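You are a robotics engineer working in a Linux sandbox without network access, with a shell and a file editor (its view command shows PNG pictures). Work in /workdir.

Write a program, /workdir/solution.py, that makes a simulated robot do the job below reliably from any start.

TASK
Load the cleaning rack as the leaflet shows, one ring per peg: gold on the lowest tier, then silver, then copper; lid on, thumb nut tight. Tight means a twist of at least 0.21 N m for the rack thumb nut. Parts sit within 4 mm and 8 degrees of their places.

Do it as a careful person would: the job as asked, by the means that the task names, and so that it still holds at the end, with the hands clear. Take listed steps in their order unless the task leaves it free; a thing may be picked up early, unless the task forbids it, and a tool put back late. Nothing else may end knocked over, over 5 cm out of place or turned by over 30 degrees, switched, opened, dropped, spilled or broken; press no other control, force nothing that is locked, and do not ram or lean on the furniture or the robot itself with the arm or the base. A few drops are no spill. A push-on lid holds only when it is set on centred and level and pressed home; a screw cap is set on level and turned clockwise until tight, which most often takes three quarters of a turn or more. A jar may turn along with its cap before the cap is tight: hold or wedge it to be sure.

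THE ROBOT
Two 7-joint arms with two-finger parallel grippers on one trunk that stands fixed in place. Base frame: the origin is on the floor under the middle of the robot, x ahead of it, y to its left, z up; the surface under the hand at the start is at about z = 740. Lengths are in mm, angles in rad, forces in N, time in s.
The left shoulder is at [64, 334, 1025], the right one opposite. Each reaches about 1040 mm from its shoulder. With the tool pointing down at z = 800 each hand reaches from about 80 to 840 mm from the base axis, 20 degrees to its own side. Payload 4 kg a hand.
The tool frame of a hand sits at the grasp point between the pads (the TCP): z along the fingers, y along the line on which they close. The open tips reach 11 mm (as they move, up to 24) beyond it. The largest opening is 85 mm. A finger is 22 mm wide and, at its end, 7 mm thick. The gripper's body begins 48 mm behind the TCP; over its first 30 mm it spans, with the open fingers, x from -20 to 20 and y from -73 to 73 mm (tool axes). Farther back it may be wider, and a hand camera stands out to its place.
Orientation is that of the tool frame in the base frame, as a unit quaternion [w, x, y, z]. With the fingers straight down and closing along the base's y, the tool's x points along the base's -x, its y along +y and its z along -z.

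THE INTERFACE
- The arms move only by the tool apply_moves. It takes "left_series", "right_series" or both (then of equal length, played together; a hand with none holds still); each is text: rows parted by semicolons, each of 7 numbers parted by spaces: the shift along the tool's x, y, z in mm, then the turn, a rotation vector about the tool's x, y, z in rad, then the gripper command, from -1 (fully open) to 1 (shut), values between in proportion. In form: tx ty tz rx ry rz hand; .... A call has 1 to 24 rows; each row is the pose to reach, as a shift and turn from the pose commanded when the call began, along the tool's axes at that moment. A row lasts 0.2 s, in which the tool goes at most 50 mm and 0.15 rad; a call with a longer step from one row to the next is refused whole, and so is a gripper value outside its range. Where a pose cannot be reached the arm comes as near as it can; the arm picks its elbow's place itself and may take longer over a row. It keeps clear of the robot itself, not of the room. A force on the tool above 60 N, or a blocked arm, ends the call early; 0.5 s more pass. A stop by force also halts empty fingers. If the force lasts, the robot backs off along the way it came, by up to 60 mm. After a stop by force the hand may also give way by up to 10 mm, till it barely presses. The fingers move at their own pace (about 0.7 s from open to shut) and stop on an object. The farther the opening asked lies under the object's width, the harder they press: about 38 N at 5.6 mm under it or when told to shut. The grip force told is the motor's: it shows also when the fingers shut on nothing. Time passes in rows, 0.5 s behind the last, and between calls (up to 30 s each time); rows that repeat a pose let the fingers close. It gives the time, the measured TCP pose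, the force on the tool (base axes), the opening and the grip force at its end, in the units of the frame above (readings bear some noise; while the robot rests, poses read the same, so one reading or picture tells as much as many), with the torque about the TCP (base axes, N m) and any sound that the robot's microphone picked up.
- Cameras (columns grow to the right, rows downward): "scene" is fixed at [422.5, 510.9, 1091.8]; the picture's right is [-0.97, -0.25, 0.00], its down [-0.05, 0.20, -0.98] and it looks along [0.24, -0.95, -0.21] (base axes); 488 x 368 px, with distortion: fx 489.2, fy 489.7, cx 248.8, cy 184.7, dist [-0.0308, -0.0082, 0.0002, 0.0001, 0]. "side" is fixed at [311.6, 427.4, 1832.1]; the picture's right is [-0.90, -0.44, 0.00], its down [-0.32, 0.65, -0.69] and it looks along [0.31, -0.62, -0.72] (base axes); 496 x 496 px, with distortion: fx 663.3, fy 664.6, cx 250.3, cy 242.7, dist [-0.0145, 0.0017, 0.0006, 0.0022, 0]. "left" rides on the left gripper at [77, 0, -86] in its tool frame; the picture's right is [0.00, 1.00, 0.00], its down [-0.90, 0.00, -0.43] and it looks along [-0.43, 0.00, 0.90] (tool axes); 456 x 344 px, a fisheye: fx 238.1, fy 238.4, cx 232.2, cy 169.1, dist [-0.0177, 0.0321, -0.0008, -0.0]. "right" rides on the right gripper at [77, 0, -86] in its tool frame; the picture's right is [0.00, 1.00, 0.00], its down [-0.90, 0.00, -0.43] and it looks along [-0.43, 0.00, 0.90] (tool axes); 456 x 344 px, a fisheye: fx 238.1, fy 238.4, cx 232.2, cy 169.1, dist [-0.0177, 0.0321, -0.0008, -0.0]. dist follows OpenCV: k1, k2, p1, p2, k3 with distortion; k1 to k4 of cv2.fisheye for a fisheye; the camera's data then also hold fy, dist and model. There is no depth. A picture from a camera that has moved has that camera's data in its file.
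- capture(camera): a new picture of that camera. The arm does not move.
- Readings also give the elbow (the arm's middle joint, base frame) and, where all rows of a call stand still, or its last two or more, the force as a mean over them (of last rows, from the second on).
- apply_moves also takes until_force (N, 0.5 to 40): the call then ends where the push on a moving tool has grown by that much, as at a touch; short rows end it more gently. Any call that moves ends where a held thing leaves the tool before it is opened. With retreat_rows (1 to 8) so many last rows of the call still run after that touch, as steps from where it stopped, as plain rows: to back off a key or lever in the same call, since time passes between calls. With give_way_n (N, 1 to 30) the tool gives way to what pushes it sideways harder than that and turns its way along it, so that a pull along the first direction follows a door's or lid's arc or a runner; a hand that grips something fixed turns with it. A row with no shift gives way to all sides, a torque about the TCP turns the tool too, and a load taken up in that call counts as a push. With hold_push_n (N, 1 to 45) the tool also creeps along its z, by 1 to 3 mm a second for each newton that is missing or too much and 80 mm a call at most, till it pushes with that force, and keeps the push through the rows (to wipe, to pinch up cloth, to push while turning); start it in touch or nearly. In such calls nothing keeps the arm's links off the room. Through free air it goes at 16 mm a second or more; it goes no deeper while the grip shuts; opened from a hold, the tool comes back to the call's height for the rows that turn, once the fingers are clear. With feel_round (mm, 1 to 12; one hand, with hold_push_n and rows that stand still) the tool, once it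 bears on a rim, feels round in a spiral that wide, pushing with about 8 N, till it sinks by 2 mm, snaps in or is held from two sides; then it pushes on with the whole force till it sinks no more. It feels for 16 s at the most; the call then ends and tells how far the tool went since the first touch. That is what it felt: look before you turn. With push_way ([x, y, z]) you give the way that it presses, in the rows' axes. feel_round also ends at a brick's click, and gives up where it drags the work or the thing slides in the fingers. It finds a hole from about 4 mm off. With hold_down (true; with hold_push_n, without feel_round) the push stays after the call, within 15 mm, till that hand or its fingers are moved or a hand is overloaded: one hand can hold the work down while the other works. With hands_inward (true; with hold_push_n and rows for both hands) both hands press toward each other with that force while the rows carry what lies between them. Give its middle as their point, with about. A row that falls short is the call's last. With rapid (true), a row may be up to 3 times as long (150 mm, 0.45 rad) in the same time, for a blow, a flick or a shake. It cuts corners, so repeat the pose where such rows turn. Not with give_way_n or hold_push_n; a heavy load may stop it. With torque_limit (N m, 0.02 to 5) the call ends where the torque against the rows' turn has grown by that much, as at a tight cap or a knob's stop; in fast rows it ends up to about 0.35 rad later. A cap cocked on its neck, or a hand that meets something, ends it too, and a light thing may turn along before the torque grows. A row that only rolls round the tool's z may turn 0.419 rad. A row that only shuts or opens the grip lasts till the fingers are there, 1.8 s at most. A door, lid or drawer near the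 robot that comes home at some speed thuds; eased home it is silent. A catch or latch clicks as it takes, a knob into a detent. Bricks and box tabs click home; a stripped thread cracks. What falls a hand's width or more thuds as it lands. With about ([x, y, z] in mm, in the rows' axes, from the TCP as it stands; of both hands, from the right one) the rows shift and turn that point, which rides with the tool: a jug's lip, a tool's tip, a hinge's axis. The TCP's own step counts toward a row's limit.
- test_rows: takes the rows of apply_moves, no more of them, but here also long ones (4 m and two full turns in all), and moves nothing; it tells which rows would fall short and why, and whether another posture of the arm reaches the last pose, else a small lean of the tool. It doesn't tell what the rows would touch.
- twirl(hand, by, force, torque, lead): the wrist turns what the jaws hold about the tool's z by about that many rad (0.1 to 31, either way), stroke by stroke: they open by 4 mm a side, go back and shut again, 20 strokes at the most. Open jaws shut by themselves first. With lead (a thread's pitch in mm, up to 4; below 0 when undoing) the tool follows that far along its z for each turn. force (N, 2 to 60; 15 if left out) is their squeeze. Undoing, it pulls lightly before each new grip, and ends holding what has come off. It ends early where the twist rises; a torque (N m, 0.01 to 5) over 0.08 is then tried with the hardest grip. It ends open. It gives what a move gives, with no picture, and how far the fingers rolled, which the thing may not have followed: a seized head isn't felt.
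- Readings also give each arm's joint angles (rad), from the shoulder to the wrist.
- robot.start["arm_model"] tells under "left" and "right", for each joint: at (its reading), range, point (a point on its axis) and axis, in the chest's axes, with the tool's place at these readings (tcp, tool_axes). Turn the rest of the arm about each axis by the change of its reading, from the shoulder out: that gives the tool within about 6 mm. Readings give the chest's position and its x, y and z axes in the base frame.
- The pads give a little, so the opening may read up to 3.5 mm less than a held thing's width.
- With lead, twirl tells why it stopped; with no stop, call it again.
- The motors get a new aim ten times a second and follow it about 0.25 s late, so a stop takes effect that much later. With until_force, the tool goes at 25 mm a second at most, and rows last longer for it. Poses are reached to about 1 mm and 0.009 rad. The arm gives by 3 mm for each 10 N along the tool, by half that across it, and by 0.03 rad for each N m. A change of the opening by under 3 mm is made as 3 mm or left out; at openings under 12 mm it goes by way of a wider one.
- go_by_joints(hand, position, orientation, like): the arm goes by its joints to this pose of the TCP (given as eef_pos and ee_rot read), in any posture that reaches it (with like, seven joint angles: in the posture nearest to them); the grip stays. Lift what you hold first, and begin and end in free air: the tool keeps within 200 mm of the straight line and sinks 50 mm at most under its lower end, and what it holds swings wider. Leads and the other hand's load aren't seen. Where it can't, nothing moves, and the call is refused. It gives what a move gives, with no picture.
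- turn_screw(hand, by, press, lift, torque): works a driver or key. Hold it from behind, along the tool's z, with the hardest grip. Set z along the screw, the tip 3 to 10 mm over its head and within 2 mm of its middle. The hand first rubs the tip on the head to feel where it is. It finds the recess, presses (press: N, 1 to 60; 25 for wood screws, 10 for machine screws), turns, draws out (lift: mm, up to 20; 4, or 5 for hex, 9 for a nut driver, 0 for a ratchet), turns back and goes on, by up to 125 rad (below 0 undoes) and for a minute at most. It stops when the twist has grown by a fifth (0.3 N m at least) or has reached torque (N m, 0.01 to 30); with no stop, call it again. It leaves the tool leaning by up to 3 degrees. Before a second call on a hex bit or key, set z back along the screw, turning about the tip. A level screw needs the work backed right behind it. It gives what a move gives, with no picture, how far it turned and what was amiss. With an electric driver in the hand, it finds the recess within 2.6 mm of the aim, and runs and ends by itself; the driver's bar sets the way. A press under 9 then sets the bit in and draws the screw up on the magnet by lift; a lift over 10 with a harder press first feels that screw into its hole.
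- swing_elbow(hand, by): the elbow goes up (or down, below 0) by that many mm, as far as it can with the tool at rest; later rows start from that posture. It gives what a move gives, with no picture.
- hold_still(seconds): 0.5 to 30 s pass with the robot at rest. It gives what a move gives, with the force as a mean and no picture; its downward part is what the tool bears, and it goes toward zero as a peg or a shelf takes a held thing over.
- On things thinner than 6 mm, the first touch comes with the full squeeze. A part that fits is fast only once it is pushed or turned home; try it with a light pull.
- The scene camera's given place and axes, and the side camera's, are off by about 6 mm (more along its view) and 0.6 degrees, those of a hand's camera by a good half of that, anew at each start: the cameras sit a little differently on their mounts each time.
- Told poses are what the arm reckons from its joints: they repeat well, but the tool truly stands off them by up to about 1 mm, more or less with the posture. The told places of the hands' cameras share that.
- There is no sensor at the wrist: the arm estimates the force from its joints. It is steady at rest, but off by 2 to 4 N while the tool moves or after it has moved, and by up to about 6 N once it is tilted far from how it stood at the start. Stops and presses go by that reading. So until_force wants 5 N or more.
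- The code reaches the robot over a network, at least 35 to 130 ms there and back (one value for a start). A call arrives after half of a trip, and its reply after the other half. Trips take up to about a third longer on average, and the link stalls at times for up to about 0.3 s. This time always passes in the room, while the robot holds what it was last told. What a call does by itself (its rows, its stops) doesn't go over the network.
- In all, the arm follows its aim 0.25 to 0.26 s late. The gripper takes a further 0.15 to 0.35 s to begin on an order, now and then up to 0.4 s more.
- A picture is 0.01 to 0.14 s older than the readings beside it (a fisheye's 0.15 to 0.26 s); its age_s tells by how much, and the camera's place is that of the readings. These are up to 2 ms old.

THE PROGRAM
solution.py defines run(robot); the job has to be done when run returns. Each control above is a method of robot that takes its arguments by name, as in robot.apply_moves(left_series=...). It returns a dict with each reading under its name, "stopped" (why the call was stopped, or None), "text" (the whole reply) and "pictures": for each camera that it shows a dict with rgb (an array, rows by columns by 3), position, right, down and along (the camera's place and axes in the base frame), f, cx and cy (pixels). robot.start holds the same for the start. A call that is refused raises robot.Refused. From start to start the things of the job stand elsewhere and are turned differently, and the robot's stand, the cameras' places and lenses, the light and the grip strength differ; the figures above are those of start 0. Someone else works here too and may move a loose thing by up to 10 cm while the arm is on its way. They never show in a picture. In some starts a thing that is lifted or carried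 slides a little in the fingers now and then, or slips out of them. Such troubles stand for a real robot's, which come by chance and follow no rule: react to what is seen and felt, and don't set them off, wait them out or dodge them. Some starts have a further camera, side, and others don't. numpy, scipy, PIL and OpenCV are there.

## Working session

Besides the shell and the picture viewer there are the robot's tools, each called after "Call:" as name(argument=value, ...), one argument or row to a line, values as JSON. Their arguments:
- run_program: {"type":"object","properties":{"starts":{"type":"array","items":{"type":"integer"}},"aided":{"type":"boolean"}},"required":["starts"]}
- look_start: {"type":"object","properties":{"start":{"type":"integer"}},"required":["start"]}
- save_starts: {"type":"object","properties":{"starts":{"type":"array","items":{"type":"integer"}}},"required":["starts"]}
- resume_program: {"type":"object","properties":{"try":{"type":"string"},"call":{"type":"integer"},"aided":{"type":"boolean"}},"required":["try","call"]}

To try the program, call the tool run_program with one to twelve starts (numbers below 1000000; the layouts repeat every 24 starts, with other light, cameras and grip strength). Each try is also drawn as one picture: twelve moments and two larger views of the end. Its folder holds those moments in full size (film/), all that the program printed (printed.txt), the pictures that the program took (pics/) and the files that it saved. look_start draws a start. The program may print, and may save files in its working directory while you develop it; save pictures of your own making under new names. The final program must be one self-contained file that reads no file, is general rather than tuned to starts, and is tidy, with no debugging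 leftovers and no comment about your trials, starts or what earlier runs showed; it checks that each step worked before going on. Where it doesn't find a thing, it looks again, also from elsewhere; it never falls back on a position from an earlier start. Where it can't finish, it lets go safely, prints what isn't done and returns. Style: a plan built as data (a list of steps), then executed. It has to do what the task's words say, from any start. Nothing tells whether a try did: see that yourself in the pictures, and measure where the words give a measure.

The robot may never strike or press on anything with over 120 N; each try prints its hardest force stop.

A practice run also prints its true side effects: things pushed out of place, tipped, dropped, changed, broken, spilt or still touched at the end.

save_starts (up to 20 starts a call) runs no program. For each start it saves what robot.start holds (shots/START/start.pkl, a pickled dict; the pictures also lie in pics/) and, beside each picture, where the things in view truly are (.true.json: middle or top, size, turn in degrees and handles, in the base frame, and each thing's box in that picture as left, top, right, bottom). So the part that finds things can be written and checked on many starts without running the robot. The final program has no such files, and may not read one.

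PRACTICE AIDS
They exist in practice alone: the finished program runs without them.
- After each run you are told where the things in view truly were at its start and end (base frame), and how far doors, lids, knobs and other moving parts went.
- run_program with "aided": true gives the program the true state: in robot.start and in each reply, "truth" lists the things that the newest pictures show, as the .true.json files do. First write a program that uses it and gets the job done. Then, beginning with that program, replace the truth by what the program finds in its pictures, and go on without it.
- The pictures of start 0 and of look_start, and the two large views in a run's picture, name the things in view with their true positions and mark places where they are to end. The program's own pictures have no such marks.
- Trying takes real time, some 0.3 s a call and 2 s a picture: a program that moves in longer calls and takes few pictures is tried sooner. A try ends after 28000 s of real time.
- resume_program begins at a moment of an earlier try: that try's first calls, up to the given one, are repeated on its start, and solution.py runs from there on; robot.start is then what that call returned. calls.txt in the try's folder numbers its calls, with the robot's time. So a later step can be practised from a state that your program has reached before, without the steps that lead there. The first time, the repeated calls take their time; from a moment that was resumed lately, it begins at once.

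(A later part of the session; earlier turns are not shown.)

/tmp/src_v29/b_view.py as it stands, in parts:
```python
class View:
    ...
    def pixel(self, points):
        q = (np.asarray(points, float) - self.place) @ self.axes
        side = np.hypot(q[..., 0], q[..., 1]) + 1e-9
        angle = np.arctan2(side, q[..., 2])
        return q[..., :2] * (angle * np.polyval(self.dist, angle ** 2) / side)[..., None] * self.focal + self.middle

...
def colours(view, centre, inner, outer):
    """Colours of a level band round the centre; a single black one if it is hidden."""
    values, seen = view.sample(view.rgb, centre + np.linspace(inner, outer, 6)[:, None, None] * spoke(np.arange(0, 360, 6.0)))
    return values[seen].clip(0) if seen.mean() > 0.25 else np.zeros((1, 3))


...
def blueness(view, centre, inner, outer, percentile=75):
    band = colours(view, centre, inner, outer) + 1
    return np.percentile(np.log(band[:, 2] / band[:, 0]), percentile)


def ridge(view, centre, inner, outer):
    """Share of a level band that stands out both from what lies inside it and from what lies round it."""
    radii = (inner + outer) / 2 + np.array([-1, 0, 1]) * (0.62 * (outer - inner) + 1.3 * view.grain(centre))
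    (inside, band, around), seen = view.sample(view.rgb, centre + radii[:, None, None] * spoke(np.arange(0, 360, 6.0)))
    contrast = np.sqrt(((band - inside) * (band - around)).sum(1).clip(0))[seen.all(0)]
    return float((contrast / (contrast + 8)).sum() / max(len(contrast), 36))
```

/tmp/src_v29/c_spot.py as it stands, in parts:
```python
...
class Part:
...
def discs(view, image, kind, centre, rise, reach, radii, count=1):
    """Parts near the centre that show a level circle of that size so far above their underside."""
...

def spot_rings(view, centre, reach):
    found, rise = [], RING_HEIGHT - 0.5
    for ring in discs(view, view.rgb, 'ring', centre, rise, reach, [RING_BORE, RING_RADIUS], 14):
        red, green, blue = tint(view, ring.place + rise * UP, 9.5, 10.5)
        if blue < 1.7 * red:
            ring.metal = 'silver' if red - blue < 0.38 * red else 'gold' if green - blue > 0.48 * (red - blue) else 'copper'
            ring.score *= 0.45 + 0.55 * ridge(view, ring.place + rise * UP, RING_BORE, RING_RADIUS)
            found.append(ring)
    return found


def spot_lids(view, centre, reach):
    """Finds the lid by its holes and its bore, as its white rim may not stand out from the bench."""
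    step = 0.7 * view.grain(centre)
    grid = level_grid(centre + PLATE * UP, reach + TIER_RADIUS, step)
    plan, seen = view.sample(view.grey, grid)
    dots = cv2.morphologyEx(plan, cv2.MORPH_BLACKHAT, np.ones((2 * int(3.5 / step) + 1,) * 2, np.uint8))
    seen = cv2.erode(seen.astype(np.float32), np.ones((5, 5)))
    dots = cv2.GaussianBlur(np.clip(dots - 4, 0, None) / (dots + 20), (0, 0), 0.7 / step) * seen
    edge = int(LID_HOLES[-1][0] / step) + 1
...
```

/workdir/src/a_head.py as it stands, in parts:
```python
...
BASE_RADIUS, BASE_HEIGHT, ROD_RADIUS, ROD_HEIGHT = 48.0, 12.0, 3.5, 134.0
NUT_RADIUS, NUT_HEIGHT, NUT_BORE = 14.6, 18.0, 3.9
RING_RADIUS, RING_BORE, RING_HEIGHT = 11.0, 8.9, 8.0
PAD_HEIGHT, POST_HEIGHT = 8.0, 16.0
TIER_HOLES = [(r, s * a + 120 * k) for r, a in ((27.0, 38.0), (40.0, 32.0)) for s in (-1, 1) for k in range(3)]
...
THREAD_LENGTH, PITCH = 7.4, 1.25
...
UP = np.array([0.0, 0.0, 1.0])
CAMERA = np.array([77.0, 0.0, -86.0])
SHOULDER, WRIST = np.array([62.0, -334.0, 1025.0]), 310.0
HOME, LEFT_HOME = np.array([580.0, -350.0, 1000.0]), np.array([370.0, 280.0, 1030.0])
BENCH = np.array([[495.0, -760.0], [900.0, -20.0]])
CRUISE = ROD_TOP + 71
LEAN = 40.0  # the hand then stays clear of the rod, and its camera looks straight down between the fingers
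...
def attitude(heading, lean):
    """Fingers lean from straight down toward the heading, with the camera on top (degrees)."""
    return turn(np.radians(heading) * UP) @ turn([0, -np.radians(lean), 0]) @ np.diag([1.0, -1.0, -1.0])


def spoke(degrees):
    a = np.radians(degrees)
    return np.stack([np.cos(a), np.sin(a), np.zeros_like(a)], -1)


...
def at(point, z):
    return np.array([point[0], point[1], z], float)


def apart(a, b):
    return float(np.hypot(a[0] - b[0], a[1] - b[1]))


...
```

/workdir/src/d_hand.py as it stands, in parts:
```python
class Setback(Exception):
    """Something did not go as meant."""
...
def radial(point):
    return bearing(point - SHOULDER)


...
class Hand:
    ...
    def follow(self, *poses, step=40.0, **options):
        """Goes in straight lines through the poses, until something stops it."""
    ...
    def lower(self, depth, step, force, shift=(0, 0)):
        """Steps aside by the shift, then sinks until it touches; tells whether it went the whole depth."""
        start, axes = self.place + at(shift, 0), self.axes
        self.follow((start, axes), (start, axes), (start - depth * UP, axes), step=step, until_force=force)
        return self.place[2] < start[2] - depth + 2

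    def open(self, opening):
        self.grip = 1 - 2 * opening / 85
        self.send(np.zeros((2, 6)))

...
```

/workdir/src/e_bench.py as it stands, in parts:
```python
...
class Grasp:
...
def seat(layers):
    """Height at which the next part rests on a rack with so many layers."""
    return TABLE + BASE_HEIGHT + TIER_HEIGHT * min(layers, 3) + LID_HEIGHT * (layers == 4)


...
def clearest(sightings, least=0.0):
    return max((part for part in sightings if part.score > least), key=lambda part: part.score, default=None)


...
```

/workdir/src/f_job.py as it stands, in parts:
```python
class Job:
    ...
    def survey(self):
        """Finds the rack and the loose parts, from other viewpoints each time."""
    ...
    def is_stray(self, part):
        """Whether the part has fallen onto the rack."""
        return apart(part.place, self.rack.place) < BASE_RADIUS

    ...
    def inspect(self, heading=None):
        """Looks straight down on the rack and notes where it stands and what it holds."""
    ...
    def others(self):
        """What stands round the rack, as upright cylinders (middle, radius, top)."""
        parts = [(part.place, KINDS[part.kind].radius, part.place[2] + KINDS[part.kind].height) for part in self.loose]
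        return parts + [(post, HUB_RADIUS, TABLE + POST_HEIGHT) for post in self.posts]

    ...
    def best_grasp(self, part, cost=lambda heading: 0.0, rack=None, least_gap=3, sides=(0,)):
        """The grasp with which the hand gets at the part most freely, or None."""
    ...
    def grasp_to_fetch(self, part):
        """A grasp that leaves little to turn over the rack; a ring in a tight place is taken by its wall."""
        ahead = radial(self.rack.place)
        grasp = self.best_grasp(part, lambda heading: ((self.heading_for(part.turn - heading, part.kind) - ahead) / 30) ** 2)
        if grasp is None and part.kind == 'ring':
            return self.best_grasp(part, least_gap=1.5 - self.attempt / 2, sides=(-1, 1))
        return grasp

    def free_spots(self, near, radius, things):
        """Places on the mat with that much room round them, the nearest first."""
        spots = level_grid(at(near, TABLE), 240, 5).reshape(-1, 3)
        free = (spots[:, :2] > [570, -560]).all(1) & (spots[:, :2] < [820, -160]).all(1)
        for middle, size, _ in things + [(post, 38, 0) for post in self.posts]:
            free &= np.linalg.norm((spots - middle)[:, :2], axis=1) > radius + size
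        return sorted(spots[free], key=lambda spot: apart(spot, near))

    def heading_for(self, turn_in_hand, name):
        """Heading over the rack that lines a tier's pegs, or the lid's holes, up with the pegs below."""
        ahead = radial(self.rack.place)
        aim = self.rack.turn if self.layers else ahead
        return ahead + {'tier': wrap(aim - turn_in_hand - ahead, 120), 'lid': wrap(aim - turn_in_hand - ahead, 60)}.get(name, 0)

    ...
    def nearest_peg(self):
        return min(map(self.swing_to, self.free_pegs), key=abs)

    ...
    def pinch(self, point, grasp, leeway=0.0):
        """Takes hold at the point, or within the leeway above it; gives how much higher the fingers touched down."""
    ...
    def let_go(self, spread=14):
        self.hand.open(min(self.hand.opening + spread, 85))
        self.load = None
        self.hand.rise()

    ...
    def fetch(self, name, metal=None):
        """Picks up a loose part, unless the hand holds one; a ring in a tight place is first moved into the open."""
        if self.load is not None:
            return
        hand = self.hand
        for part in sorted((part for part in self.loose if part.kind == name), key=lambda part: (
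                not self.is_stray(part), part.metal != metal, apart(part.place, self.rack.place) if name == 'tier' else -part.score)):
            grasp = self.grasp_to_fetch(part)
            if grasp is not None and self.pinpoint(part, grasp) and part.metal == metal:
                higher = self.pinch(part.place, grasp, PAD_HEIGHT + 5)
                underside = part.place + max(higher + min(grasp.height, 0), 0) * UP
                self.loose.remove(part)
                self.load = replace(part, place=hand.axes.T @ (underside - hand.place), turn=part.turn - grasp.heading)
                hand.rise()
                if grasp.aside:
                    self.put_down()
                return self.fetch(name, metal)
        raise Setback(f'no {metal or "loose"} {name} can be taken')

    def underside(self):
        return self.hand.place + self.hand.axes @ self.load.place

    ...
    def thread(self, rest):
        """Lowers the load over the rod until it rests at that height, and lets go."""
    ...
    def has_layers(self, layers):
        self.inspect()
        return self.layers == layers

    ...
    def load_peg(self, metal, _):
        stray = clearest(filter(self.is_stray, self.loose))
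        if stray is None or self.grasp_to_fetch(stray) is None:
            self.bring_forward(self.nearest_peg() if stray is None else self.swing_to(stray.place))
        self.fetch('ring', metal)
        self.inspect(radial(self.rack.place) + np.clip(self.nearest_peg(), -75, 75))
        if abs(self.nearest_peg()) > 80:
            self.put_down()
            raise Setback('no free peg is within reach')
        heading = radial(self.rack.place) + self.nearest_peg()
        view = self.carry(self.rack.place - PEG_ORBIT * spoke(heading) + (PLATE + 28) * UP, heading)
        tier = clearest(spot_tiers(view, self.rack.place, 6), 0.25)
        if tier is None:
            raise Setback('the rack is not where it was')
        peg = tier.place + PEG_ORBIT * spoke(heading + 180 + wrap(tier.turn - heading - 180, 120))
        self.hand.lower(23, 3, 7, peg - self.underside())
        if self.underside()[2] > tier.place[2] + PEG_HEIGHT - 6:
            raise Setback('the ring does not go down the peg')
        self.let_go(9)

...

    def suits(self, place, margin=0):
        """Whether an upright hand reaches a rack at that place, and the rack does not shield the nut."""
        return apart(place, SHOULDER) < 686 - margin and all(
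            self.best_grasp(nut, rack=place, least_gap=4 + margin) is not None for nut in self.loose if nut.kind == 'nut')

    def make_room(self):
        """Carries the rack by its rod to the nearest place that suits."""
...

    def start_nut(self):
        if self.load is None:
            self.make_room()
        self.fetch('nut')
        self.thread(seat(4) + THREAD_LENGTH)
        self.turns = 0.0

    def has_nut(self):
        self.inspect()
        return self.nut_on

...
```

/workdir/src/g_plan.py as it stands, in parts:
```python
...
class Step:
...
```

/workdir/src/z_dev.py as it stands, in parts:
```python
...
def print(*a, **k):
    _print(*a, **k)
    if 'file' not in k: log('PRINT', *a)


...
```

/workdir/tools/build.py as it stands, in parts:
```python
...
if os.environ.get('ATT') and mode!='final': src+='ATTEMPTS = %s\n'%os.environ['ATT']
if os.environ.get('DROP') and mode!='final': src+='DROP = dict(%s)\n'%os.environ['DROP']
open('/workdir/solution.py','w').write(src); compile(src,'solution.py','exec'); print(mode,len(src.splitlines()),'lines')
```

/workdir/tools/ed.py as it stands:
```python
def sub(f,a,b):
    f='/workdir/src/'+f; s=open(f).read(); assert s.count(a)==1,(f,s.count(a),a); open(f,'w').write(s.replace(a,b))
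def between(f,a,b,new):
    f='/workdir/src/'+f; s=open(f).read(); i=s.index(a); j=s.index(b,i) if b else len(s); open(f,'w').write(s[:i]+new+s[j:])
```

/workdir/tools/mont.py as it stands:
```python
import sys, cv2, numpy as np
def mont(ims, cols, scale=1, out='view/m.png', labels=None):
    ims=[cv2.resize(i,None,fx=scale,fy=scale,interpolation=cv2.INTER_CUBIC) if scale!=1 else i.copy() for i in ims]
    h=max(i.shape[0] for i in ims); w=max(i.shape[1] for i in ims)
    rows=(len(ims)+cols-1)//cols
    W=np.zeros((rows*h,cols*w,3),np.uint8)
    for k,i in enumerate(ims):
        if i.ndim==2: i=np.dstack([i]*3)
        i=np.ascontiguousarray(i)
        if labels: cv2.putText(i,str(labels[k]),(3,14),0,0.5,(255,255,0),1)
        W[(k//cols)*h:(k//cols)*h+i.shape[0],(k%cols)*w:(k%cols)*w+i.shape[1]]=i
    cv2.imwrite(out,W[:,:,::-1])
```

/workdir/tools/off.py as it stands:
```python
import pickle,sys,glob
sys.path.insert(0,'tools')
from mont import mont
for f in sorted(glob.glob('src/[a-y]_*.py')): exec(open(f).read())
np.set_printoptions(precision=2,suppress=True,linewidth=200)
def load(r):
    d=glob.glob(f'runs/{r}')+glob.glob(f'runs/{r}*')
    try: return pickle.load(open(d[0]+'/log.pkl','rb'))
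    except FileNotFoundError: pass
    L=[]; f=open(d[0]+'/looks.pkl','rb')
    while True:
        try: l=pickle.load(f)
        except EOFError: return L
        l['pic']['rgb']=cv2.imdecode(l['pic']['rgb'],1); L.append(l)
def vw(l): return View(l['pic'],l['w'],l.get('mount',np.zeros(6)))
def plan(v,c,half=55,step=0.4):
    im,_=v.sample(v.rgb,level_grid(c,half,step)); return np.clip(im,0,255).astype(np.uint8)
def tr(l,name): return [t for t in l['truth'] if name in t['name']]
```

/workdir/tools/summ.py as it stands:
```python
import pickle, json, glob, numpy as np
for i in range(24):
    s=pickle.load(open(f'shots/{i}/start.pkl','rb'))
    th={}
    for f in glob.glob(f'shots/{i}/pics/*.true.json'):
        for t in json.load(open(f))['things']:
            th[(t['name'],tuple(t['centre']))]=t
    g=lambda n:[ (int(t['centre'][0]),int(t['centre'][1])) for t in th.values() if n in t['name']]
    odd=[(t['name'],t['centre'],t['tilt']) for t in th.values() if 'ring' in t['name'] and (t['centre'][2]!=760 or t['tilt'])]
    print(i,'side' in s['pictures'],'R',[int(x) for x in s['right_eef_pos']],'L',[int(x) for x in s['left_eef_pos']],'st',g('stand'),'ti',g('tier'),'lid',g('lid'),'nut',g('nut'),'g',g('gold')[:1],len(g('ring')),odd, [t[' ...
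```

```bash
cd /workdir; sed -n 47,62p runs/037_start1021/out.txt | cut -c1-190; sed -n 80,90p runs/037_start1021/out.txt | cut -c1-400; sed -n 12,14p runs/037_start1021/out.txt | cut -c1-600
```

```text
  211 #106  regard gold[ 584.7 -410.9  783. ] 1.21 h-1.3 t72 e[-1.3 -1.9 -0. ] hold [-8.   1.4 22. ] tilt 0
  214 #107  lower [-0.3  1.4] 23 True z 781.60
  224 #111  unwind [ -5.  16.  -3. 103.  -1.  37.   3.]
  226 #113 inspect L 1 tier[ 593.6 -439.1  752. ] 0.80 h0.6 t108 e[-1.4 -2.1  0. ] rod [0.3 0.1] e [-1. -2.] free 1 nut False
  226 #113 == gold ring 3 on its peg
  238 #117    lower [ 0.2 -1.3] 19.08 True z 793.70
  240 #118   pinch 16.30 
  257 #123    unwind [ -3.  16.  -0. 103.  -2.  36.   4.]
  259 #125   inspect L 1 tier[ 593.2 -442.7  752. ] 0.81 h0.3 t107 e[-0.8 -1.7  0. ] rod [0.8 0.8] e [-1.1 -1.9] free 1 nut False
  259 #125  turn_top
  261 #127   sight silver[ 638.7 -232.8  756. ] 0.84 h-0.3 t0 e[-1.3 -2.8  0. ]
  268 #130   sight silver[ 639.  -232.2  756. ] 0.96 h0.9 t0 e[-1.  -2.2  0. ]
  268 #130  pinpoint True silver[ 639.  -232.2  756. ] 1.41 h2.6 t0 e[-1.  -2.2  0. ] swing -10.09 
  272 #133   sight silver[ 638.4 -180.6  756. ] 0.81 h-0.4 t0 e[-1.6 -2.6  0. ]
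  280 #136   sight silver[ 638.8 -179.9  756. ] 0.96 h1.7 t0 e[-1.2 -1.9  0. ]
  280 #136  pinpoint True silver[ 638.8 -179.9  756. ] 1.35 h1.7 t0 e[-1.2 -1.9  0. ] swing 35.01 
  359 #182  survey rack tier[ 593.3 -442.9  752. ] 1.32 h0.2 t108 e[-0.7 -1.9  0. ] ((tier, 703, -547, 1.70), (tier, 827, -561, 1.30), (lid, 543, -223, 1.10), (lid, 697, -170, 0.30), (nut, 804, -423, 1.20), (silver, 638, -231, 1.40), (silver, 748, -284, 1.30), (silver, 693, -181, 1.10), (copper, 638, -285, 1.00), (copper, 693, -232, 0.90), (silver, 638, -181, 0.90), (silver, 748, -180, 0.90), (sil
  359 #182 recover
  362 #184 inspect L 1 tier[ 593.1 -442.8  752. ] 0.81 h0.6 t107 e[-0.9 -1.8  0. ] rod [0.4 0.4] e [-1.5 -2.4] free 1 nut False
  364 #186   sight silver[ 638.7 -233.4  756. ] 0.83 h-1.4 t0 e[-1.3 -3.4  0. ]
  373 #189   sight silver[ 638.8 -232.3  756. ] 0.96 h1.3 t0 e[-1.2 -2.3  0. ]
  373 #189  pinpoint True silver[ 638.8 -232.3  756. ] 1.36 h-0.8 t0 e[-1.2 -2.3  0. ] swing 70.03 
  378 #192   sight silver[ 750.7 -284.4  748. ] 0.81 h6.6 t0 e[ 0.7 -2.4 -8. ]
  386 #195   sight silver[ 748.8 -284.2  756. ] 0.96 h1.6 t0 e[-1.2 -2.2  0. ]
  386 #195  pinpoint True silver[ 748.8 -284.2  756. ] 1.34 h1.3 t0 e[-1.2 -2.2  0. ] swing 45.01 
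  391 #198   sight silver[ 695.1 -179.7  756. ] 0.79 h0.3 t0 e[-0.9 -2.7  0. ]
  399 #201   sight silver[ 695.1 -179.4  756. ] 0.94 h0.7 t0 e[-0.9 -2.4  0. ]
   74 #34 == parts located
   92 #47 survey rack stand[ 593.3 -439.1  740. ] 1.03 h-0.0 t0 e[-1.7 -2.1  0. ] ((tier, 703, -547, 1.50), (tier, 569, -585, 1.30), (tier, 826, -561, 1.00), (lid, 542, -222, 1.60), (nut, 805, -424, 0.80), (silver, 638, -233, 1.40), (gold, 639, -180, 1.30), (silver, 748, -285, 1.30), (silver, 695, -180, 1.30), (gold, 693, -285, 1.20), (copper, 638, -284, 1.20), (gold, 748, -233, 1.20), (copper, 693, -233, 1.10), (copper, 748, -181, 0.90))
   92 #47 == tier 1 on the rod
```

```bash
cd /workdir; cat > tools/t30.py <<'E'
"""collect band colours of rings at close looks"""
exec(open('tools/off.py').read())
out=[]
for r in sorted(glob.glob('runs/02[28]_*')+glob.glob('runs/021_*')+glob.glob('runs/03[07]_*')+sum([glob.glob('runs/'+a+'*') for a in sys.argv[1:]],[])):
    if not glob.glob(r+'/looks.pkl'): continue
    for l in load(r[5:]):
        v=None
        for t in l['truth']:
            if 'plain' not in t['name']: continue
            c=np.array(t['centre']); cam=np.array(l['pic']['position']); d=np.linalg.norm(c-cam)
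            held=l['w']<24 and np.linalg.norm(c-l['p']-l['R']@[-10,0,22])<12
            onpad=c[2]<762 and t['tilt']<3 and all(apart(c,s['centre'])>50 for s in tr(l,'stand'))
            if held and l['tag'] in('regard','carry'): kind='held'
            elif onpad and l['tag']=='pinpoint' and d<175 and apart(c,cam)<25: kind='near'
            elif onpad and l['tag']=='pinpoint' and l['p'][2]>940 and apart(c,cam+70*spoke(radial(c)))<22: kind='far'
            else: continue
            v=v or vw(l)
            s=clearest(spot_rings(v,at(c,c[2]-4),8))
            if s is None: continue
            band=colours(v,s.place+7.5*UP,9.5,10.5); wide=colours(v,s.place+7.5*UP,8.0,12.0)
            out.append(dict(run=r[5:],call=l.get('call'),kind=kind,metal=t['name'].split()[1],seen=s.metal,band=band,wide=wide,px=v.pixel(s.place+7.5*UP),crop=plan(v,s.place+7.5*UP,16,0.4)))
pickle.dump(out,open('view/rings.pkl','wb'))
from collections import Counter
print(Counter((o['kind'],o['metal'],o['seen']) for o in out))
E
time python3 tools/t30.py
```

```text
Counter({('far', 'silver', 'silver'): 163, ('near', 'silver', 'silver'): 161, ('near', 'copper', 'copper'): 155, ('far', 'copper', 'copper'): 152, ('near', 'gold', 'gold'): 123, ('held', 'gold', 'gold'): 121, ('held', 'copper', 'copper'): 121, ('held', 'silver', 'silver'): 118, ('far', 'gold', 'gold'): 101, ('far', 'gold', 'silver'): 26, ('held', 'gold', 'silver'): 2, ('held', 'gold', 'copper'): 2, ('held', 'copper', 'silver'): 2, ('near', 'gold', 'silver'): 2, ('far', 'copper', 'gold'): 2})
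real	0m31.007s
user	0m30.161s
sys	0m0.989s
```

```bash
cd /workdir; cat > tools/t31.py <<'E'
exec(open('tools/off.py').read())
O=pickle.load(open('view/rings.pkl','rb'))
def f(o):
    r,g,b=np.median(o['band'],0); return (r-b)/r,(g-b)/max(r-b,1e-3),r
for kind in('near','held','far'):
    for m in('gold','silver','copper'):
        F=np.array([f(o) for o in O if o['kind']==kind and o['metal']==m])
        print(kind,m,'sat',np.percentile(F[:,0],[0,2,10,50,90,98,100]),'hue',np.percentile(F[:,1],[0,2,10,50,90,98,100]) if m!='silver' else '')
sel=[]
N=[o for o in O if o['kind']=='near']
sel+=sorted([o for o in N if o['metal']=='gold'],key=lambda o:f(o)[0])[:8]
sel+=sorted([o for o in N if o['metal']=='silver'],key=lambda o:-f(o)[0])[:8]
sel+=sorted([o for o in N if o['metal']=='copper'],key=lambda o:-f(o)[1])[:4]
sel+=sorted([o for o in N if o['metal']=='copper'],key=lambda o:f(o)[0])[:4]
sel+=sorted([o for o in N if o['metal']=='gold'],key=lambda o:f(o)[1])[:4]
sel+=[o for o in O if o['kind']=='held' and o['metal']!=o['seen']][:4]
mont([o['crop'] for o in sel],8,2,'view/m.png',['%s %.2f %.2f'%(o['metal'][0],*f(o)[:2]) for o in sel])
E
python3 tools/t31.py
```

```text
near gold sat [0.33 0.38 0.46 0.61 0.67 0.68 0.69] hue [0.61 0.63 0.66 0.71 0.8  0.84 0.98]
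near silver sat [-0.02 -0.    0.01  0.06  0.12  0.14  0.18] hue 
near copper sat [0.45 0.48 0.56 0.69 0.72 0.73 0.78] hue [0.27 0.28 0.29 0.33 0.4  0.42 0.44]
held gold sat [0.32 0.38 0.51 0.58 0.65 0.66 0.7 ] hue [0.47 0.49 0.57 0.61 0.66 0.68 0.69]
held silver sat [-0.22 -0.08 -0.03  0.03  0.09  0.14  0.19] hue 
held copper sat [0.21 0.4  0.49 0.6  0.66 0.7  0.73] hue [-0.59 -0.04  0.09  0.19  0.25  0.28  0.29]
far gold sat [0.13 0.21 0.31 0.52 0.6  0.63 0.65] hue [0.6  0.61 0.65 0.75 0.82 0.86 0.96]
far silver sat [-0.03 -0.02  0.01  0.04  0.1   0.12  0.15] hue 
far copper sat [0.39 0.44 0.52 0.62 0.67 0.69 0.71] hue [0.25 0.27 0.28 0.34 0.43 0.48 0.5 ]
```

View /workdir/view/m.png

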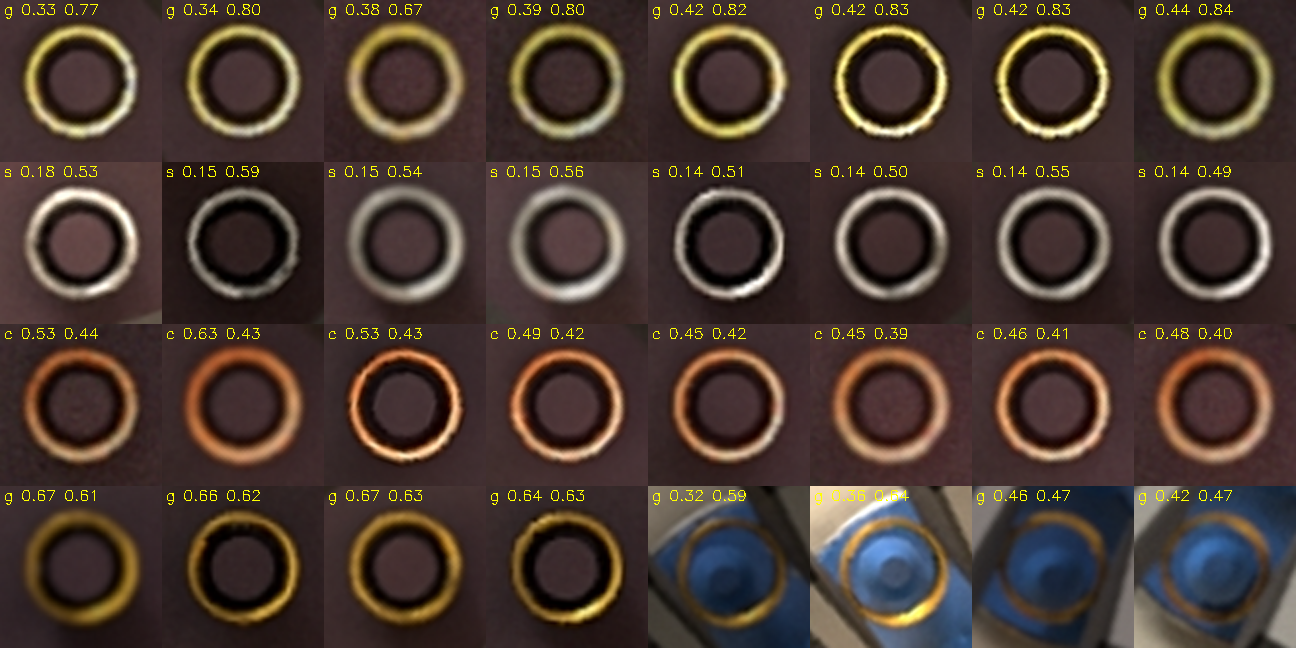

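```bash
cd /workdir; cat > tools/t31.py <<'E'
exec(open('tools/off.py').read())
O=pickle.load(open('view/rings.pkl','rb'))
def f0(o):
    r,g,b=np.median(o['band'],0); return (r-b)/r,(g-b)/max(r-b,1e-3)
def mk(q):
    def f(o):
        B=o['band']+1; s=1-B[:,2]/B[:,0]; r,g,b=np.median(B[s>=np.percentile(s,q)],0); return (r-b)/r,(g-b)/max(r-b,1e-3)
    return f
for name,f in(('median',f0),('q30',mk(30)),('q50',mk(50)),('q70',mk(70))):
  print(name)
  for kind in('near','far'):
    F={m:np.array([f(o) for o in O if o['kind']==kind and o['metal']==m]) for m in('gold','silver','copper')}
    print('  ',kind,'sat silver',np.percentile(F['silver'][:,0],[90,98,100]),'gold',np.percentile(F['gold'][:,0],[0,2,10]),'cop',np.percentile(F['copper'][:,0],[0,2]),'| hue cop',np.percentile(F['copper'][:,1],[90,98,100]),'gold',np.percentile(F['gold'][:,1],[0,2,10]))
E
python3 tools/t31.py
```

```text
median
   near sat silver [0.12 0.14 0.18] gold [0.33 0.38 0.46] cop [0.45 0.48] | hue cop [0.4  0.42 0.44] gold [0.61 0.63 0.66]
   far sat silver [0.1  0.12 0.15] gold [0.13 0.21 0.31] cop [0.39 0.44] | hue cop [0.43 0.48 0.5 ] gold [0.6  0.61 0.65]
q30
   near sat silver [0.13 0.15 0.19] gold [0.41 0.45 0.5 ] cop [0.51 0.54] | hue cop [0.39 0.41 0.42] gold [0.62 0.63 0.65]
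   far sat silver [0.11 0.14 0.16] gold [0.16 0.23 0.34] cop [0.42 0.48] | hue cop [0.4  0.44 0.48] gold [0.61 0.61 0.64]
q50
   near sat silver [0.14 0.16 0.2 ] gold [0.45 0.48 0.53] cop [0.54 0.57] | hue cop [0.38 0.4  0.42] gold [0.62 0.63 0.65]
   far sat silver [0.12 0.15 0.17] gold [0.18 0.24 0.36] cop [0.44 0.5 ] | hue cop [0.39 0.43 0.47] gold [0.61 0.62 0.65]
q70
   near sat silver [0.15 0.17 0.21] gold [0.49 0.5  0.56] cop [0.55 0.6 ] | hue cop [0.36 0.4  0.41] gold [0.62 0.64 0.65]
   far sat silver [0.13 0.16 0.18] gold [0.23 0.26 0.4 ] cop [0.46 0.51] | hue cop [0.38 0.42 0.47] gold [0.57 0.6  0.64]
```

```bash
cd /workdir; python3 - <<'E'
exec(open('/workdir/tools/ed.py').read())
between('c_spot.py','def spot_rings','def spot_lids','''def metal_at(view, top):
    """A ring's metal, judged by the half of its top that is least washed out by glare."""
    band = colours(view, top, *RING_FACE) + 1
    warmth = band[:, 0] / band[:, 2]
    red, green, blue = np.median(band[warmth >= np.median(warmth)], 0)
    return 'silver' if red - blue < 0.33 * red else 'gold' if green - blue > 0.52 * (red - blue) else 'copper'


def spot_rings(view, centre, reach):
    found, rise = [], RING_HEIGHT - 0.5
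    for ring in discs(view, view.rgb, 'ring', centre, rise, reach, [RING_BORE, RING_RADIUS], 14):
        top = ring.place + rise * UP
        if blueness(view, top, *RING_FACE, 50) < 0.53:
            ring.score *= 0.45 + 0.55 * ridge(view, top, RING_BORE, RING_RADIUS)
            found.append(replace(ring, metal=metal_at(view, top)))
    return found


''')
sub('a_head.py',"RING_RADIUS, RING_BORE, RING_HEIGHT = 11.0, 8.9, 8.0\n","RING_RADIUS, RING_BORE, RING_HEIGHT, RING_FACE = 11.0, 8.9, 8.0, (9.5, 10.5)\n")
E
python3 tools/t30.py; grep -n "PRINT" runs/037*/out.txt | grep -v "rack is loaded" | cut -c1-150;  grep -h -B6 "PRINT thumb nut on\|PRINT lid on\|PRINT tier 2" runs/037*/out.txt | cut -c1-150
```

```text
Counter({('far', 'silver', 'silver'): 163, ('near', 'silver', 'silver'): 161, ('near', 'copper', 'copper'): 155, ('far', 'copper', 'copper'): 154, ('near', 'gold', 'gold'): 125, ('held', 'gold', 'gold'): 124, ('held', 'copper', 'copper'): 123, ('held', 'silver', 'silver'): 118, ('far', 'gold', 'gold'): 117, ('far', 'gold', 'silver'): 10, ('held', 'gold', 'copper'): 1})
runs/037_start1008/out.txt:188:  705 #362 PRINT thumb nut on the rod: not yet (no loose nut can be taken)
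runs/037_start1011/out.txt:182:  674 #347 PRINT thumb nut on the rod: not yet (no loose nut can be taken)
runs/037_start1012/out.txt:70:  285 #149 PRINT tier 2 on the rod: not yet (the tier is not where it was)
runs/037_start1016/out.txt:180:  687 #350 PRINT lid on: not yet (no loose lid can be taken)
runs/037_start1021/out.txt:78:  337 #166 PRINT gold ring 3 on its peg: not yet (no gold ring can be taken)
  690 #353   lower  15 True z 890.00
  694 #357   inspect L 4 lid[ 739.2 -379.2  845. ] 0.76 h-0.6 t55 e[0.2 0.8 0. ] rod [-0.1  0.2] e [ 1.1 -0. ] free 0 nut False
  694 #357  make_room
  697 #359   sight nut[ 565.2 -275.6  748. ] 0.88 h-0.6 t0 e[-2.8 -0.6  8. ]
  705 #362   sight None
  705 #362  pinpoint False nut[ 565.2 -275.6  748. ] 1.04 h10.9 t0 swing 0.18 
  705 #362 PRINT thumb nut on the rod: not yet (no loose nut can be taken)
--
  664 #342 == lid in line
  664 #342 == thumb nut on the rod
  664 #342  make_room
  666 #344   sight nut[ 571.3 -238.9  748. ] 0.90 h3.0 t0 e[-3.7 -1.9  8. ]
  674 #347   sight None
  674 #347  pinpoint False nut[ 571.3 -238.9  748. ] 1.00 h14.6 t0 swing 0.04 
  674 #347 PRINT thumb nut on the rod: not yet (no loose nut can be taken)
--
  274 #142  regard gold[ 762.  -287.6  782.8] 1.09 h-3.3 t57 e[ 1.   2.4 -0.2] hold [-14.   -1.   22.7] tilt 22
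  277 #143  lower [5.6 1.2] 23 True z 784.90
  283 #147 inspect L 1 tier[ 785.1 -313.5  752. ] 0.73 h-0.0 t4 e[1.1 0.5 0. ] rod [-0.9  0.4] e [0.2 0.9] free 0 nut False
  283 #147 == tier 1 in line
  283 #147 == tier 2 on the rod
  285 #149   sight None
  285 #149 PRINT tier 2 on the rod: not yet (the tier is not where it was)
--
  677 #345 inspect L 3 tier[ 704.6 -356.2  814. ] 0.88 h-0.5 t119 e[-1.4 -0.2  0. ] rod [ 0.2 -0.2] e [-1.2 -0.4] free 0 nut False
  677 #345 == tier 3 in line
  677 #345 == lid on
  679 #347   sight lid[ 541.4 -263.2  740. ] 0.96 h0.3 t5 e[-0.6 -0.2  0. ]
  687 #350   sight None
  687 #350  pinpoint False lid[ 541.4 -263.2  740. ] 1.54 h0.2 t5 swing 0.07 
  687 #350 PRINT lid on: not yet (no loose lid can be taken)
```

```bash
cd /workdir; cat > tools/t32.py <<'E'
exec(open('tools/off.py').read())
j=Job.__new__(Job); j.attempt=0; j.loose=[]; j.posts=[]
for name,layers,ds in(('tier',0,(97,105,120)),('tier',2,(97,105,120)),('lid',3,(97,105,120)),('nut',4,(66,75,90,110)),('ring',2,(62,70,85))):
  for rx in(650,730,790):
    j.layers=layers; j.rack=Part('tier',np.array([rx,-360.,seat(max(layers-1,0))]),1,None,turn=0)
    rows=[]
    for d in ds:
        s=''
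        for a in range(0,181,15):
            p=Part(name,at(j.rack.place+d*spoke(a),740),1,None); g=j.grasp_to_fetch(p)
            s+='X' if g is None else 'w' if g.aside else '.'
        rows.append('%d:%s'%(d,s))
    print(name,layers,rx,' '.join(rows))
# reach of the ring-loading poses by rack distance
for dist in range(700,800,10):
    rack=at(SHOULDER+dist*spoke(0),752); m=[]
    for sw in(0,60,75):
        ax=attitude(sw,12); pl=at(rack-ax@CAMERA,CRUISE); a=np.linalg.norm(pl-WRIST*ax[:,2]-SHOULDER)
        ax=attitude(sw,LEAN); pl=at(rack-31*spoke(sw)-ax@[-10,0,22],CRUISE); b=np.linalg.norm(pl-WRIST*ax[:,2]-SHOULDER)
        m.append('%d: %.0f %.0f'%(sw,a,b))
    print(dist,m)
E
python3 tools/t32.py; python3 tools/summ.py | sed 's/.*st \[/[/' | cut -c1-14 | tr '\n' ' '
```

```text
tier 0 650 97:............. 105:............. 120:.............
tier 0 730 97:............. 105:............. 120:.............
tier 0 790 97:............. 105:............. 120:.............
tier 2 650 97:X............ 105:X............ 120:.............
tier 2 730 97:XX........... 105:XX........... 120:X............
tier 2 790 97:XXX.......... 105:XXX.......... 120:XXX..........
lid 3 650 97:XX........... 105:XX........... 120:.............
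lid 3 730 97:XXX.......... 105:XXX.......... 120:XX...........
lid 3 790 97:XXXX......... 105:XXX.......... 120:XXX..........
nut 4 650 66:XXXXXXX...... 75:XXXXXX....... 90:XX........... 110:XX...........
nut 4 730 66:XXXXXXX...... 75:XXXXXX....... 90:XXX.......... 110:XX...........
nut 4 790 66:XXXXXXX...... 75:XXXXXX....... 90:XXXX......... 110:XXX..........
ring 2 650 62:XXXwwww...... 70:XXXwwww...... 85:XXw..........
ring 2 730 62:XXXwwww...... 70:XXXwwww...... 85:XXX..........
ring 2 790 62:XXXXwww...... 70:XXXXwww...... 85:XXXX.........
700 ['0: 620 489', '60: 685 636', '75: 715 696']
710 ['0: 629 499', '60: 694 646', '75: 724 706']
720 ['0: 638 508', '60: 704 655', '75: 733 715']
730 ['0: 648 518', '60: 713 664', '75: 743 724']
740 ['0: 657 527', '60: 723 673', '75: 752 733']
750 ['0: 667 537', '60: 732 682', '75: 761 743']
760 ['0: 676 546', '60: 741 692', '75: 771 752']
770 ['0: 685 556', '60: 751 701', '75: 780 761']
780 ['0: 695 566', '60: 760 710', '75: 790 770']
790 ['0: 704 575', '60: 770 720', '75: 799 780']
[(784, -378)]  [(732, -424)]  [(742, -329)]  [(714, -352)]  [(782, -315)]  [(690, -449)]  [(725, -393)]  [(676, -356)]  [(707, -356)]  [(757, -442)]  [(722, -375)]  [(705, -390)]  [(751, -370)]  [(685, -403)]  [(765, -343)]  [(743, -402)]  [(750, -380)]  [(693, -359)]  [(770, -440)]  [(741, -376)]  [(773, -447)]  [(763, -345)]  [(771, -347)]  [(775, -344)]  
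```

```bash
cd /workdir; python3 - <<'E'
exec(open('/workdir/tools/ed.py').read())
sub('f_job.py',"apart(place, SHOULDER) < 686 - margin","apart(place, SHOULDER) < UPRIGHT_REACH - margin")
sub('a_head.py',"SHOULDER, WRIST = np.array([62.0, -334.0, 1025.0]), 310.0\n","SHOULDER, WRIST, UPRIGHT_REACH = np.array([62.0, -334.0, 1025.0]), 310.0, 686.0\n")
sub('f_job.py',"        self.inspect(radial(self.rack.place) + np.clip(self.nearest_peg(), -75, 75))\n","        self.inspect()\n")
E
python3 tools/build.py resume 037_start1012 'thumb nut on the rod'; echo "UPRIGHT_REACH = 620.0" >> solution.py
```

```text
call 366
resume 1223 lines
```

Call:
resume_program(
  try="037_start1012",
  call=366,
  aided=true,
)

```text
start 1012: the program ran to its end; ended at 941 s after 126 calls; force stops 0; side effects: none; picture: runs/038_start1012/film.png
truly, at the start (base frame, mm): cleaning rack stand middle [782.0, -314.0, 807.0], turned 100.0 degrees; peg tier middle [540.0, -540.0, 756.0], turned 131.0 degrees; plain gold ring middle [640.0, -128.0, 760.0], turned -90.0 degrees; plain gold ring middle [695.0, -232.0, 760.0], turned -90.0 degrees; plain gold ring middle [730.0, -176.0, 756.0], turned -93.0 degrees; peg tier middle [688.0, -446.0, 756.0], turned -72.0 degrees; plain silver ring middle [640.0, -180.0, 760.0], turned -90.0 degrees; plain silver ring middle [695.0, -128.0, 760.0], turned -90.0 degrees; plain silver ring middle [750.0, -232.0, 760.0], turned -90.0 degrees; peg tier middle [820.0, -495.0, 756.0], turned -40.0 degrees; plain copper ring middle [640.0, -232.0, 760.0], turned -90.0 degrees; plain copper ring middle [695.0, -180.0, 760.0], turned -90.0 degrees; plain copper ring middle [750.0, -128.0, 760.0], turned -90.0 degrees; rack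 lid middle [538.0, -312.0, 749.0], turned -62.0 degrees; rack thumb nut middle [551.0, -196.0, 749.0], turned 115.0 degrees; transformer cover middle [565.0, -670.0, 766.0], turned -90.0 degrees
truly, at the end (base frame, mm): cleaning rack stand middle [679.0, -318.0, 807.0], turned 101.0 degrees; peg tier middle [679.0, -318.0, 829.0], turned -25.0 degrees; plain gold ring middle [711.0, -315.0, 759.0], turned 97.0 degrees; plain gold ring middle [668.0, -347.0, 759.0], turned -26.0 degrees; plain gold ring middle [661.0, -294.0, 759.0], turned -165.0 degrees; peg tier middle [679.0, -318.0, 798.0], turned -26.0 degrees; plain silver ring middle [662.0, -292.0, 790.0], turned -141.0 degrees; plain silver ring middle [710.0, -316.0, 790.0], turned 47.0 degrees; plain silver ring middle [665.0, -347.0, 790.0], turned 17.0 degrees; peg tier middle [679.0, -319.0, 767.0], turned 97.0 degrees; plain copper ring middle [667.0, -346.0, 821.0], turned -71.0 degrees; plain copper ring middle [711.0, -316.0, 821.0], turned 93.0 degrees; plain copper ring middle [662.0, -294.0, 821.0], turned -162.0 degrees; rack lid middle [679.0, -319.0, 853.0], turned -86.0 degrees; rack thumb nut middle [679.0, -318.0, 871.0], turned 67.0 degrees; transformer cover middle [565.0, -670.0, 766.0], turned -90.0 degrees
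The rack is loaded and the nut took 0.31 N m.
```

```bash
cd /workdir; cut -c1-200 runs/038*/out.txt | head -30
```

```text
    0 #366 == thumb nut on the rod
  691 #370    lower [ 0.5 -0. ] 19.84 True z 889.90
  692 #371   pinch 7.50 
  702 #374   lower  15 True z 890.20
  706 #378   inspect L 4 lid[ 678.3 -317.9  845. ] 0.81 h-0.4 t6 e[0.3 1.1 0. ] rod [-0.4  0. ] e [-0.1  1.2] free 0 nut False
  706 #378  make_room
  708 #380   sight nut[ 548.6 -195.7  748. ] 0.85 h0.7 t0 e[-2.4  0.3  8. ]
  716 #383   sight nut[ 551.2 -194.3  740. ] 0.57 h1.5 t0 e[0.2 1.7 0. ]
  716 #383  pinpoint True nut[ 551.2 -194.3  740. ] 0.93 h4.6 t0 e[0.2 1.7 0. ] swing -0.08 
  720 #385   lower [1.4 1.7] 34.45 True z 767.50
  721 #386  pinch 30.30 
  725 #389   inspect L 4 lid[ 678.3 -317.5  845. ] 0.82 h-0.2 t6 e[0.3 1.5 0. ] rod [-0.4  0.1] e [-0.   1.6] free 0 nut False
  727 #391   regard nut[ 677.7 -316.3  917.2] 0.93 h4.6 t-1 e[-0.3  0.7  0.2] hold [-12.8  -0.1  25.5] tilt 1
  730 #392   lower [ 0.3 -1.1] 38.17 True z 906.60
  733 #393   lower  13.47 False z 900.30
  733 #394   regard nut[ 679.3 -317.8  872.6] 0.93 h4.6 t-1 e[ 0.3  1.2 -1.4] hold [-12.2   0.1  25.9] tilt 0
  750 #395   NOTE  ['the right tool went since the first touch: [-0.3, -0.4, -3.2]']
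  754 #398  thread
  756 #400 inspect L 4 lid[ 678.4 -317.8  845. ] 0.77 h-0.6 t6 e[0.4 1.2 0. ] rod [-0.   0.3] e [0.4 1.4] free 0 nut True
  756 #400 == thumb nut tight
  937 #488 tighten turns 6.11 tightness 0.31
  938 #490 inspect L 4 lid[ 679.  -317.4  845. ] 0.79 h0.0 t5 e[-0.   1.6  0. ] rod [-0.4  0.3] e [-0.4  0.8] free 0 nut True
  941 #492 PRINT The rack is loaded and the nut took 0.31 N m.
  941 #492 END looks 8 cpu 1.67
```

```bash
cd /workdir; ls runs | tail -2; python3 - <<'E'
exec(open('/workdir/tools/ed.py').read())
between('f_job.py','    def suits(self','    def has_nut','''    def start_nut(self):
        if self.load is None:
            self.make_room('nut')
        self.fetch('nut')
        self.thread(seat(4) + THREAD_LENGTH)
        self.turns = 0.0

''')
sub('f_job.py','''    def heading_for(self''','''    def suits(self, place, part, margin=0):
        """Whether an upright hand reaches a rack at that place, and the rack does not shield the part."""
        return apart(place, SHOULDER) < UPRIGHT_REACH - margin and (
            part is None or self.best_grasp(part, rack=place, least_gap=4 + margin) is not None)

    def heading_for(self''')
sub('f_job.py','''    def underside(self):''','''    def make_room(self, name, metal=None):
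        """Carries the rack by its rod to the nearest place that suits the work with such a part."""
        part = clearest(part for part in self.loose if (part.kind, part.metal) == (name, metal) and not self.is_stray(part))
        if self.suits(self.rod, part):
            return
        hand, spots = self.hand, self.free_spots(self.rod, BASE_RADIUS + 2, self.others())
        spot = next((spot for spot in spots if apart(spot, self.rod) < 130 and self.suits(spot, part, 5)), None)
        if spot is None:
            raise Setback('there is no room for the rack')
        self.pinch(at(self.rod, seat(4) + 2), Grasp(radial(self.rod), 2 * ROD_RADIUS))
        lifted = hand.place + 14 * UP
        hand.follow((lifted, hand.axes), (lifted, hand.axes), (lifted + at(spot - self.rod, 0), hand.axes), step=5)
        hand.lower(15, 2, 7)
        self.let_go()
        self.rack.place = at(spot, self.rack.place[2])
        self.inspect()
        if not self.suits(self.rod, part):
            raise Setback('the rack did not come along')

    def underside(self):''')
sub('f_job.py','''        raise Setback(f'no {metal or "loose"} {name} can be taken')''','''        if self.attempt > 1:
            self.make_room(name, metal)
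        raise Setback(f'no {metal or "loose"} {name} can be taken')''')
s=open('/workdir/tools/build.py').read()
s=s.replace("if os.environ.get('DROP')","if os.environ.get('SHOVE') and mode!='final': src+='PLAN.insert(4, Step(\"shove\", _shove, None, (%s)))\\n'%os.environ['SHOVE']\nif os.environ.get('DROP')",1)
open('/workdir/tools/build.py','w').write(s)
E
cat >> src/z_dev.py <<'E'


def _shove(self, x, y):
    self.inspect(); hand = self.hand; spot = np.array([x, y, 0.])
    self.pinch(at(self.rod, seat(4) + 2), Grasp(radial(self.rod), 2 * ROD_RADIUS))
    lifted = hand.place + 14 * UP
    hand.follow((lifted, hand.axes), (lifted, hand.axes), (lifted + at(spot - self.rod, 0), hand.axes), step=5)
    hand.lower(15, 2, 7); self.let_go(); self.survey()
E
SHOVE='838,-400' python3 tools/build.py
```

```text
037_start1025
038_start1012
dev 1226 lines
```

Call:
run_program(
  starts=[1200,1220],
  aided=true,
)

```text
start 1200: the program ran to its end; ended at 928 s after 480 calls; force stops 0; side effects: none; picture: runs/039_start1200/film.png
truly, at the start (base frame, mm): cleaning rack stand middle [784.0, -379.0, 807.0], turned 85.0 degrees; peg tier middle [579.0, -580.0, 756.0], turned -89.0 degrees; plain gold ring middle [640.0, -178.0, 760.0], turned -90.0 degrees; plain gold ring middle [696.0, -282.0, 760.0], turned -88.0 degrees; plain gold ring middle [750.0, -230.0, 760.0], turned -90.0 degrees; peg tier middle [705.0, -545.0, 756.0], turned -65.0 degrees; plain silver ring middle [640.0, -230.0, 760.0], turned -90.0 degrees; plain silver ring middle [695.0, -178.0, 760.0], turned -90.0 degrees; plain silver ring middle [750.0, -282.0, 760.0], turned -90.0 degrees; peg tier middle [820.0, -545.0, 756.0], turned -40.0 degrees; plain copper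 ring middle [640.0, -282.0, 760.0], turned -90.0 degrees; plain copper ring middle [695.0, -230.0, 760.0], turned -90.0 degrees; plain copper ring middle [750.0, -178.0, 760.0], turned -90.0 degrees; rack lid middle [635.0, -384.0, 749.0], turned 94.0 degrees; rack thumb nut middle [568.0, -275.0, 749.0], turned -124.0 degrees; transformer cover middle [565.0, -720.0, 766.0], turned -90.0 degrees
truly, at the end (base frame, mm): cleaning rack stand middle [744.0, -394.0, 807.0], turned 80.0 degrees; peg tier middle [744.0, -394.0, 829.0], turned -162.0 degrees; plain gold ring middle [724.0, -418.0, 759.0], turned -37.0 degrees; plain gold ring middle [732.0, -365.0, 759.0], turned -160.0 degrees; plain gold ring middle [775.0, -398.0, 759.0], turned 82.0 degrees; peg tier middle [744.0, -394.0, 798.0], turned 78.0 degrees; plain silver ring middle [724.0, -416.0, 790.0], turned -91.0 degrees; plain silver ring middle [735.0, -364.0, 790.0], turned -161.0 degrees; plain silver ring middle [775.0, -401.0, 790.0], turned 33.0 degrees; peg tier middle [744.0, -393.0, 767.0], turned -159.0 degrees; plain copper ring middle [724.0, -416.0, 821.0], turned -87.0 degrees; plain copper ring middle [734.0, -364.0, 821.0], turned 153.0 degrees; plain copper ring middle [775.0, -399.0, 821.0], turned 34.0 degrees; rack lid middle [744.0, -394.0, 853.0], turned 77.0 degrees; rack thumb nut middle [744.0, -394.0, 871.0], turned -159.0 degrees; rouge bar middle [585.0, -65.0, 767.0], turned -96.0 degrees
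The rack is loaded and the nut took 0.34 N m.

start 1220: the program ran to its end; ended at 1005 s after 536 calls; force stops 0; side effects: none; picture: runs/039_start1220/film.png
truly, at the start (base frame, mm): cleaning rack stand middle [773.0, -447.0, 807.0], turned -108.0 degrees; peg tier middle [576.0, -622.0, 756.0], turned 6.0 degrees; plain gold ring middle [640.0, -228.0, 760.0], turned -90.0 degrees; plain gold ring middle [695.0, -332.0, 760.0], turned -90.0 degrees; plain gold ring middle [750.0, -280.0, 760.0], turned -90.0 degrees; peg tier middle [705.0, -595.0, 756.0], turned -65.0 degrees; plain silver ring middle [640.0, -280.0, 760.0], turned -90.0 degrees; plain silver ring middle [695.0, -228.0, 760.0], turned -90.0 degrees; plain silver ring middle [750.0, -332.0, 760.0], turned -90.0 degrees; peg tier middle [820.0, -595.0, 756.0], turned -40.0 degrees; plain copper ring middle [640.0, -332.0, 760.0], turned -90.0 degrees; plain copper ring middle [695.0, -280.0, 760.0], turned -90.0 degrees; plain copper ring middle [750.0, -228.0, 760.0], turned -90.0 degrees; rack lid middle [633.0, -448.0, 749.0], turned 149.0 degrees; rack thumb nut middle [552.0, -276.0, 749.0], turned -99.0 degrees; rouge bar middle [585.0, -115.0, 767.0], turned -96.0 degrees
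truly, at the end (base frame, mm): cleaning rack stand middle [739.0, -422.0, 807.0], turned -115.0 degrees; peg tier middle [739.0, -423.0, 829.0], turned -55.0 degrees; plain gold ring middle [735.0, -391.0, 759.0], turned -169.0 degrees; plain gold ring middle [768.0, -434.0, 759.0], turned 62.0 degrees; plain gold ring middle [713.0, -441.0, 759.0], turned -53.0 degrees; peg tier middle [739.0, -423.0, 798.0], turned -174.0 degrees; plain silver ring middle [714.0, -442.0, 790.0], turned -52.0 degrees; plain silver ring middle [737.0, -392.0, 790.0], turned -169.0 degrees; plain silver ring middle [769.0, -436.0, 790.0], turned 107.0 degrees; peg tier middle [739.0, -422.0, 767.0], turned -173.0 degrees; plain copper ring middle [768.0, -436.0, 821.0], turned 106.0 degrees; plain copper ring middle [736.0, -391.0, 821.0], turned 140.0 degrees; plain copper ring middle [714.0, -441.0, 821.0], turned -99.0 degrees; rack lid middle [739.0, -422.0, 853.0], turned 126.0 degrees; rack thumb nut middle [739.0, -422.0, 871.0], turned -154.0 degrees; rouge bar middle [585.0, -115.0, 767.0], turned -96.0 degrees
shove: not yet (the grip missed)
The rack is loaded and the nut took 0.31 N m.
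```

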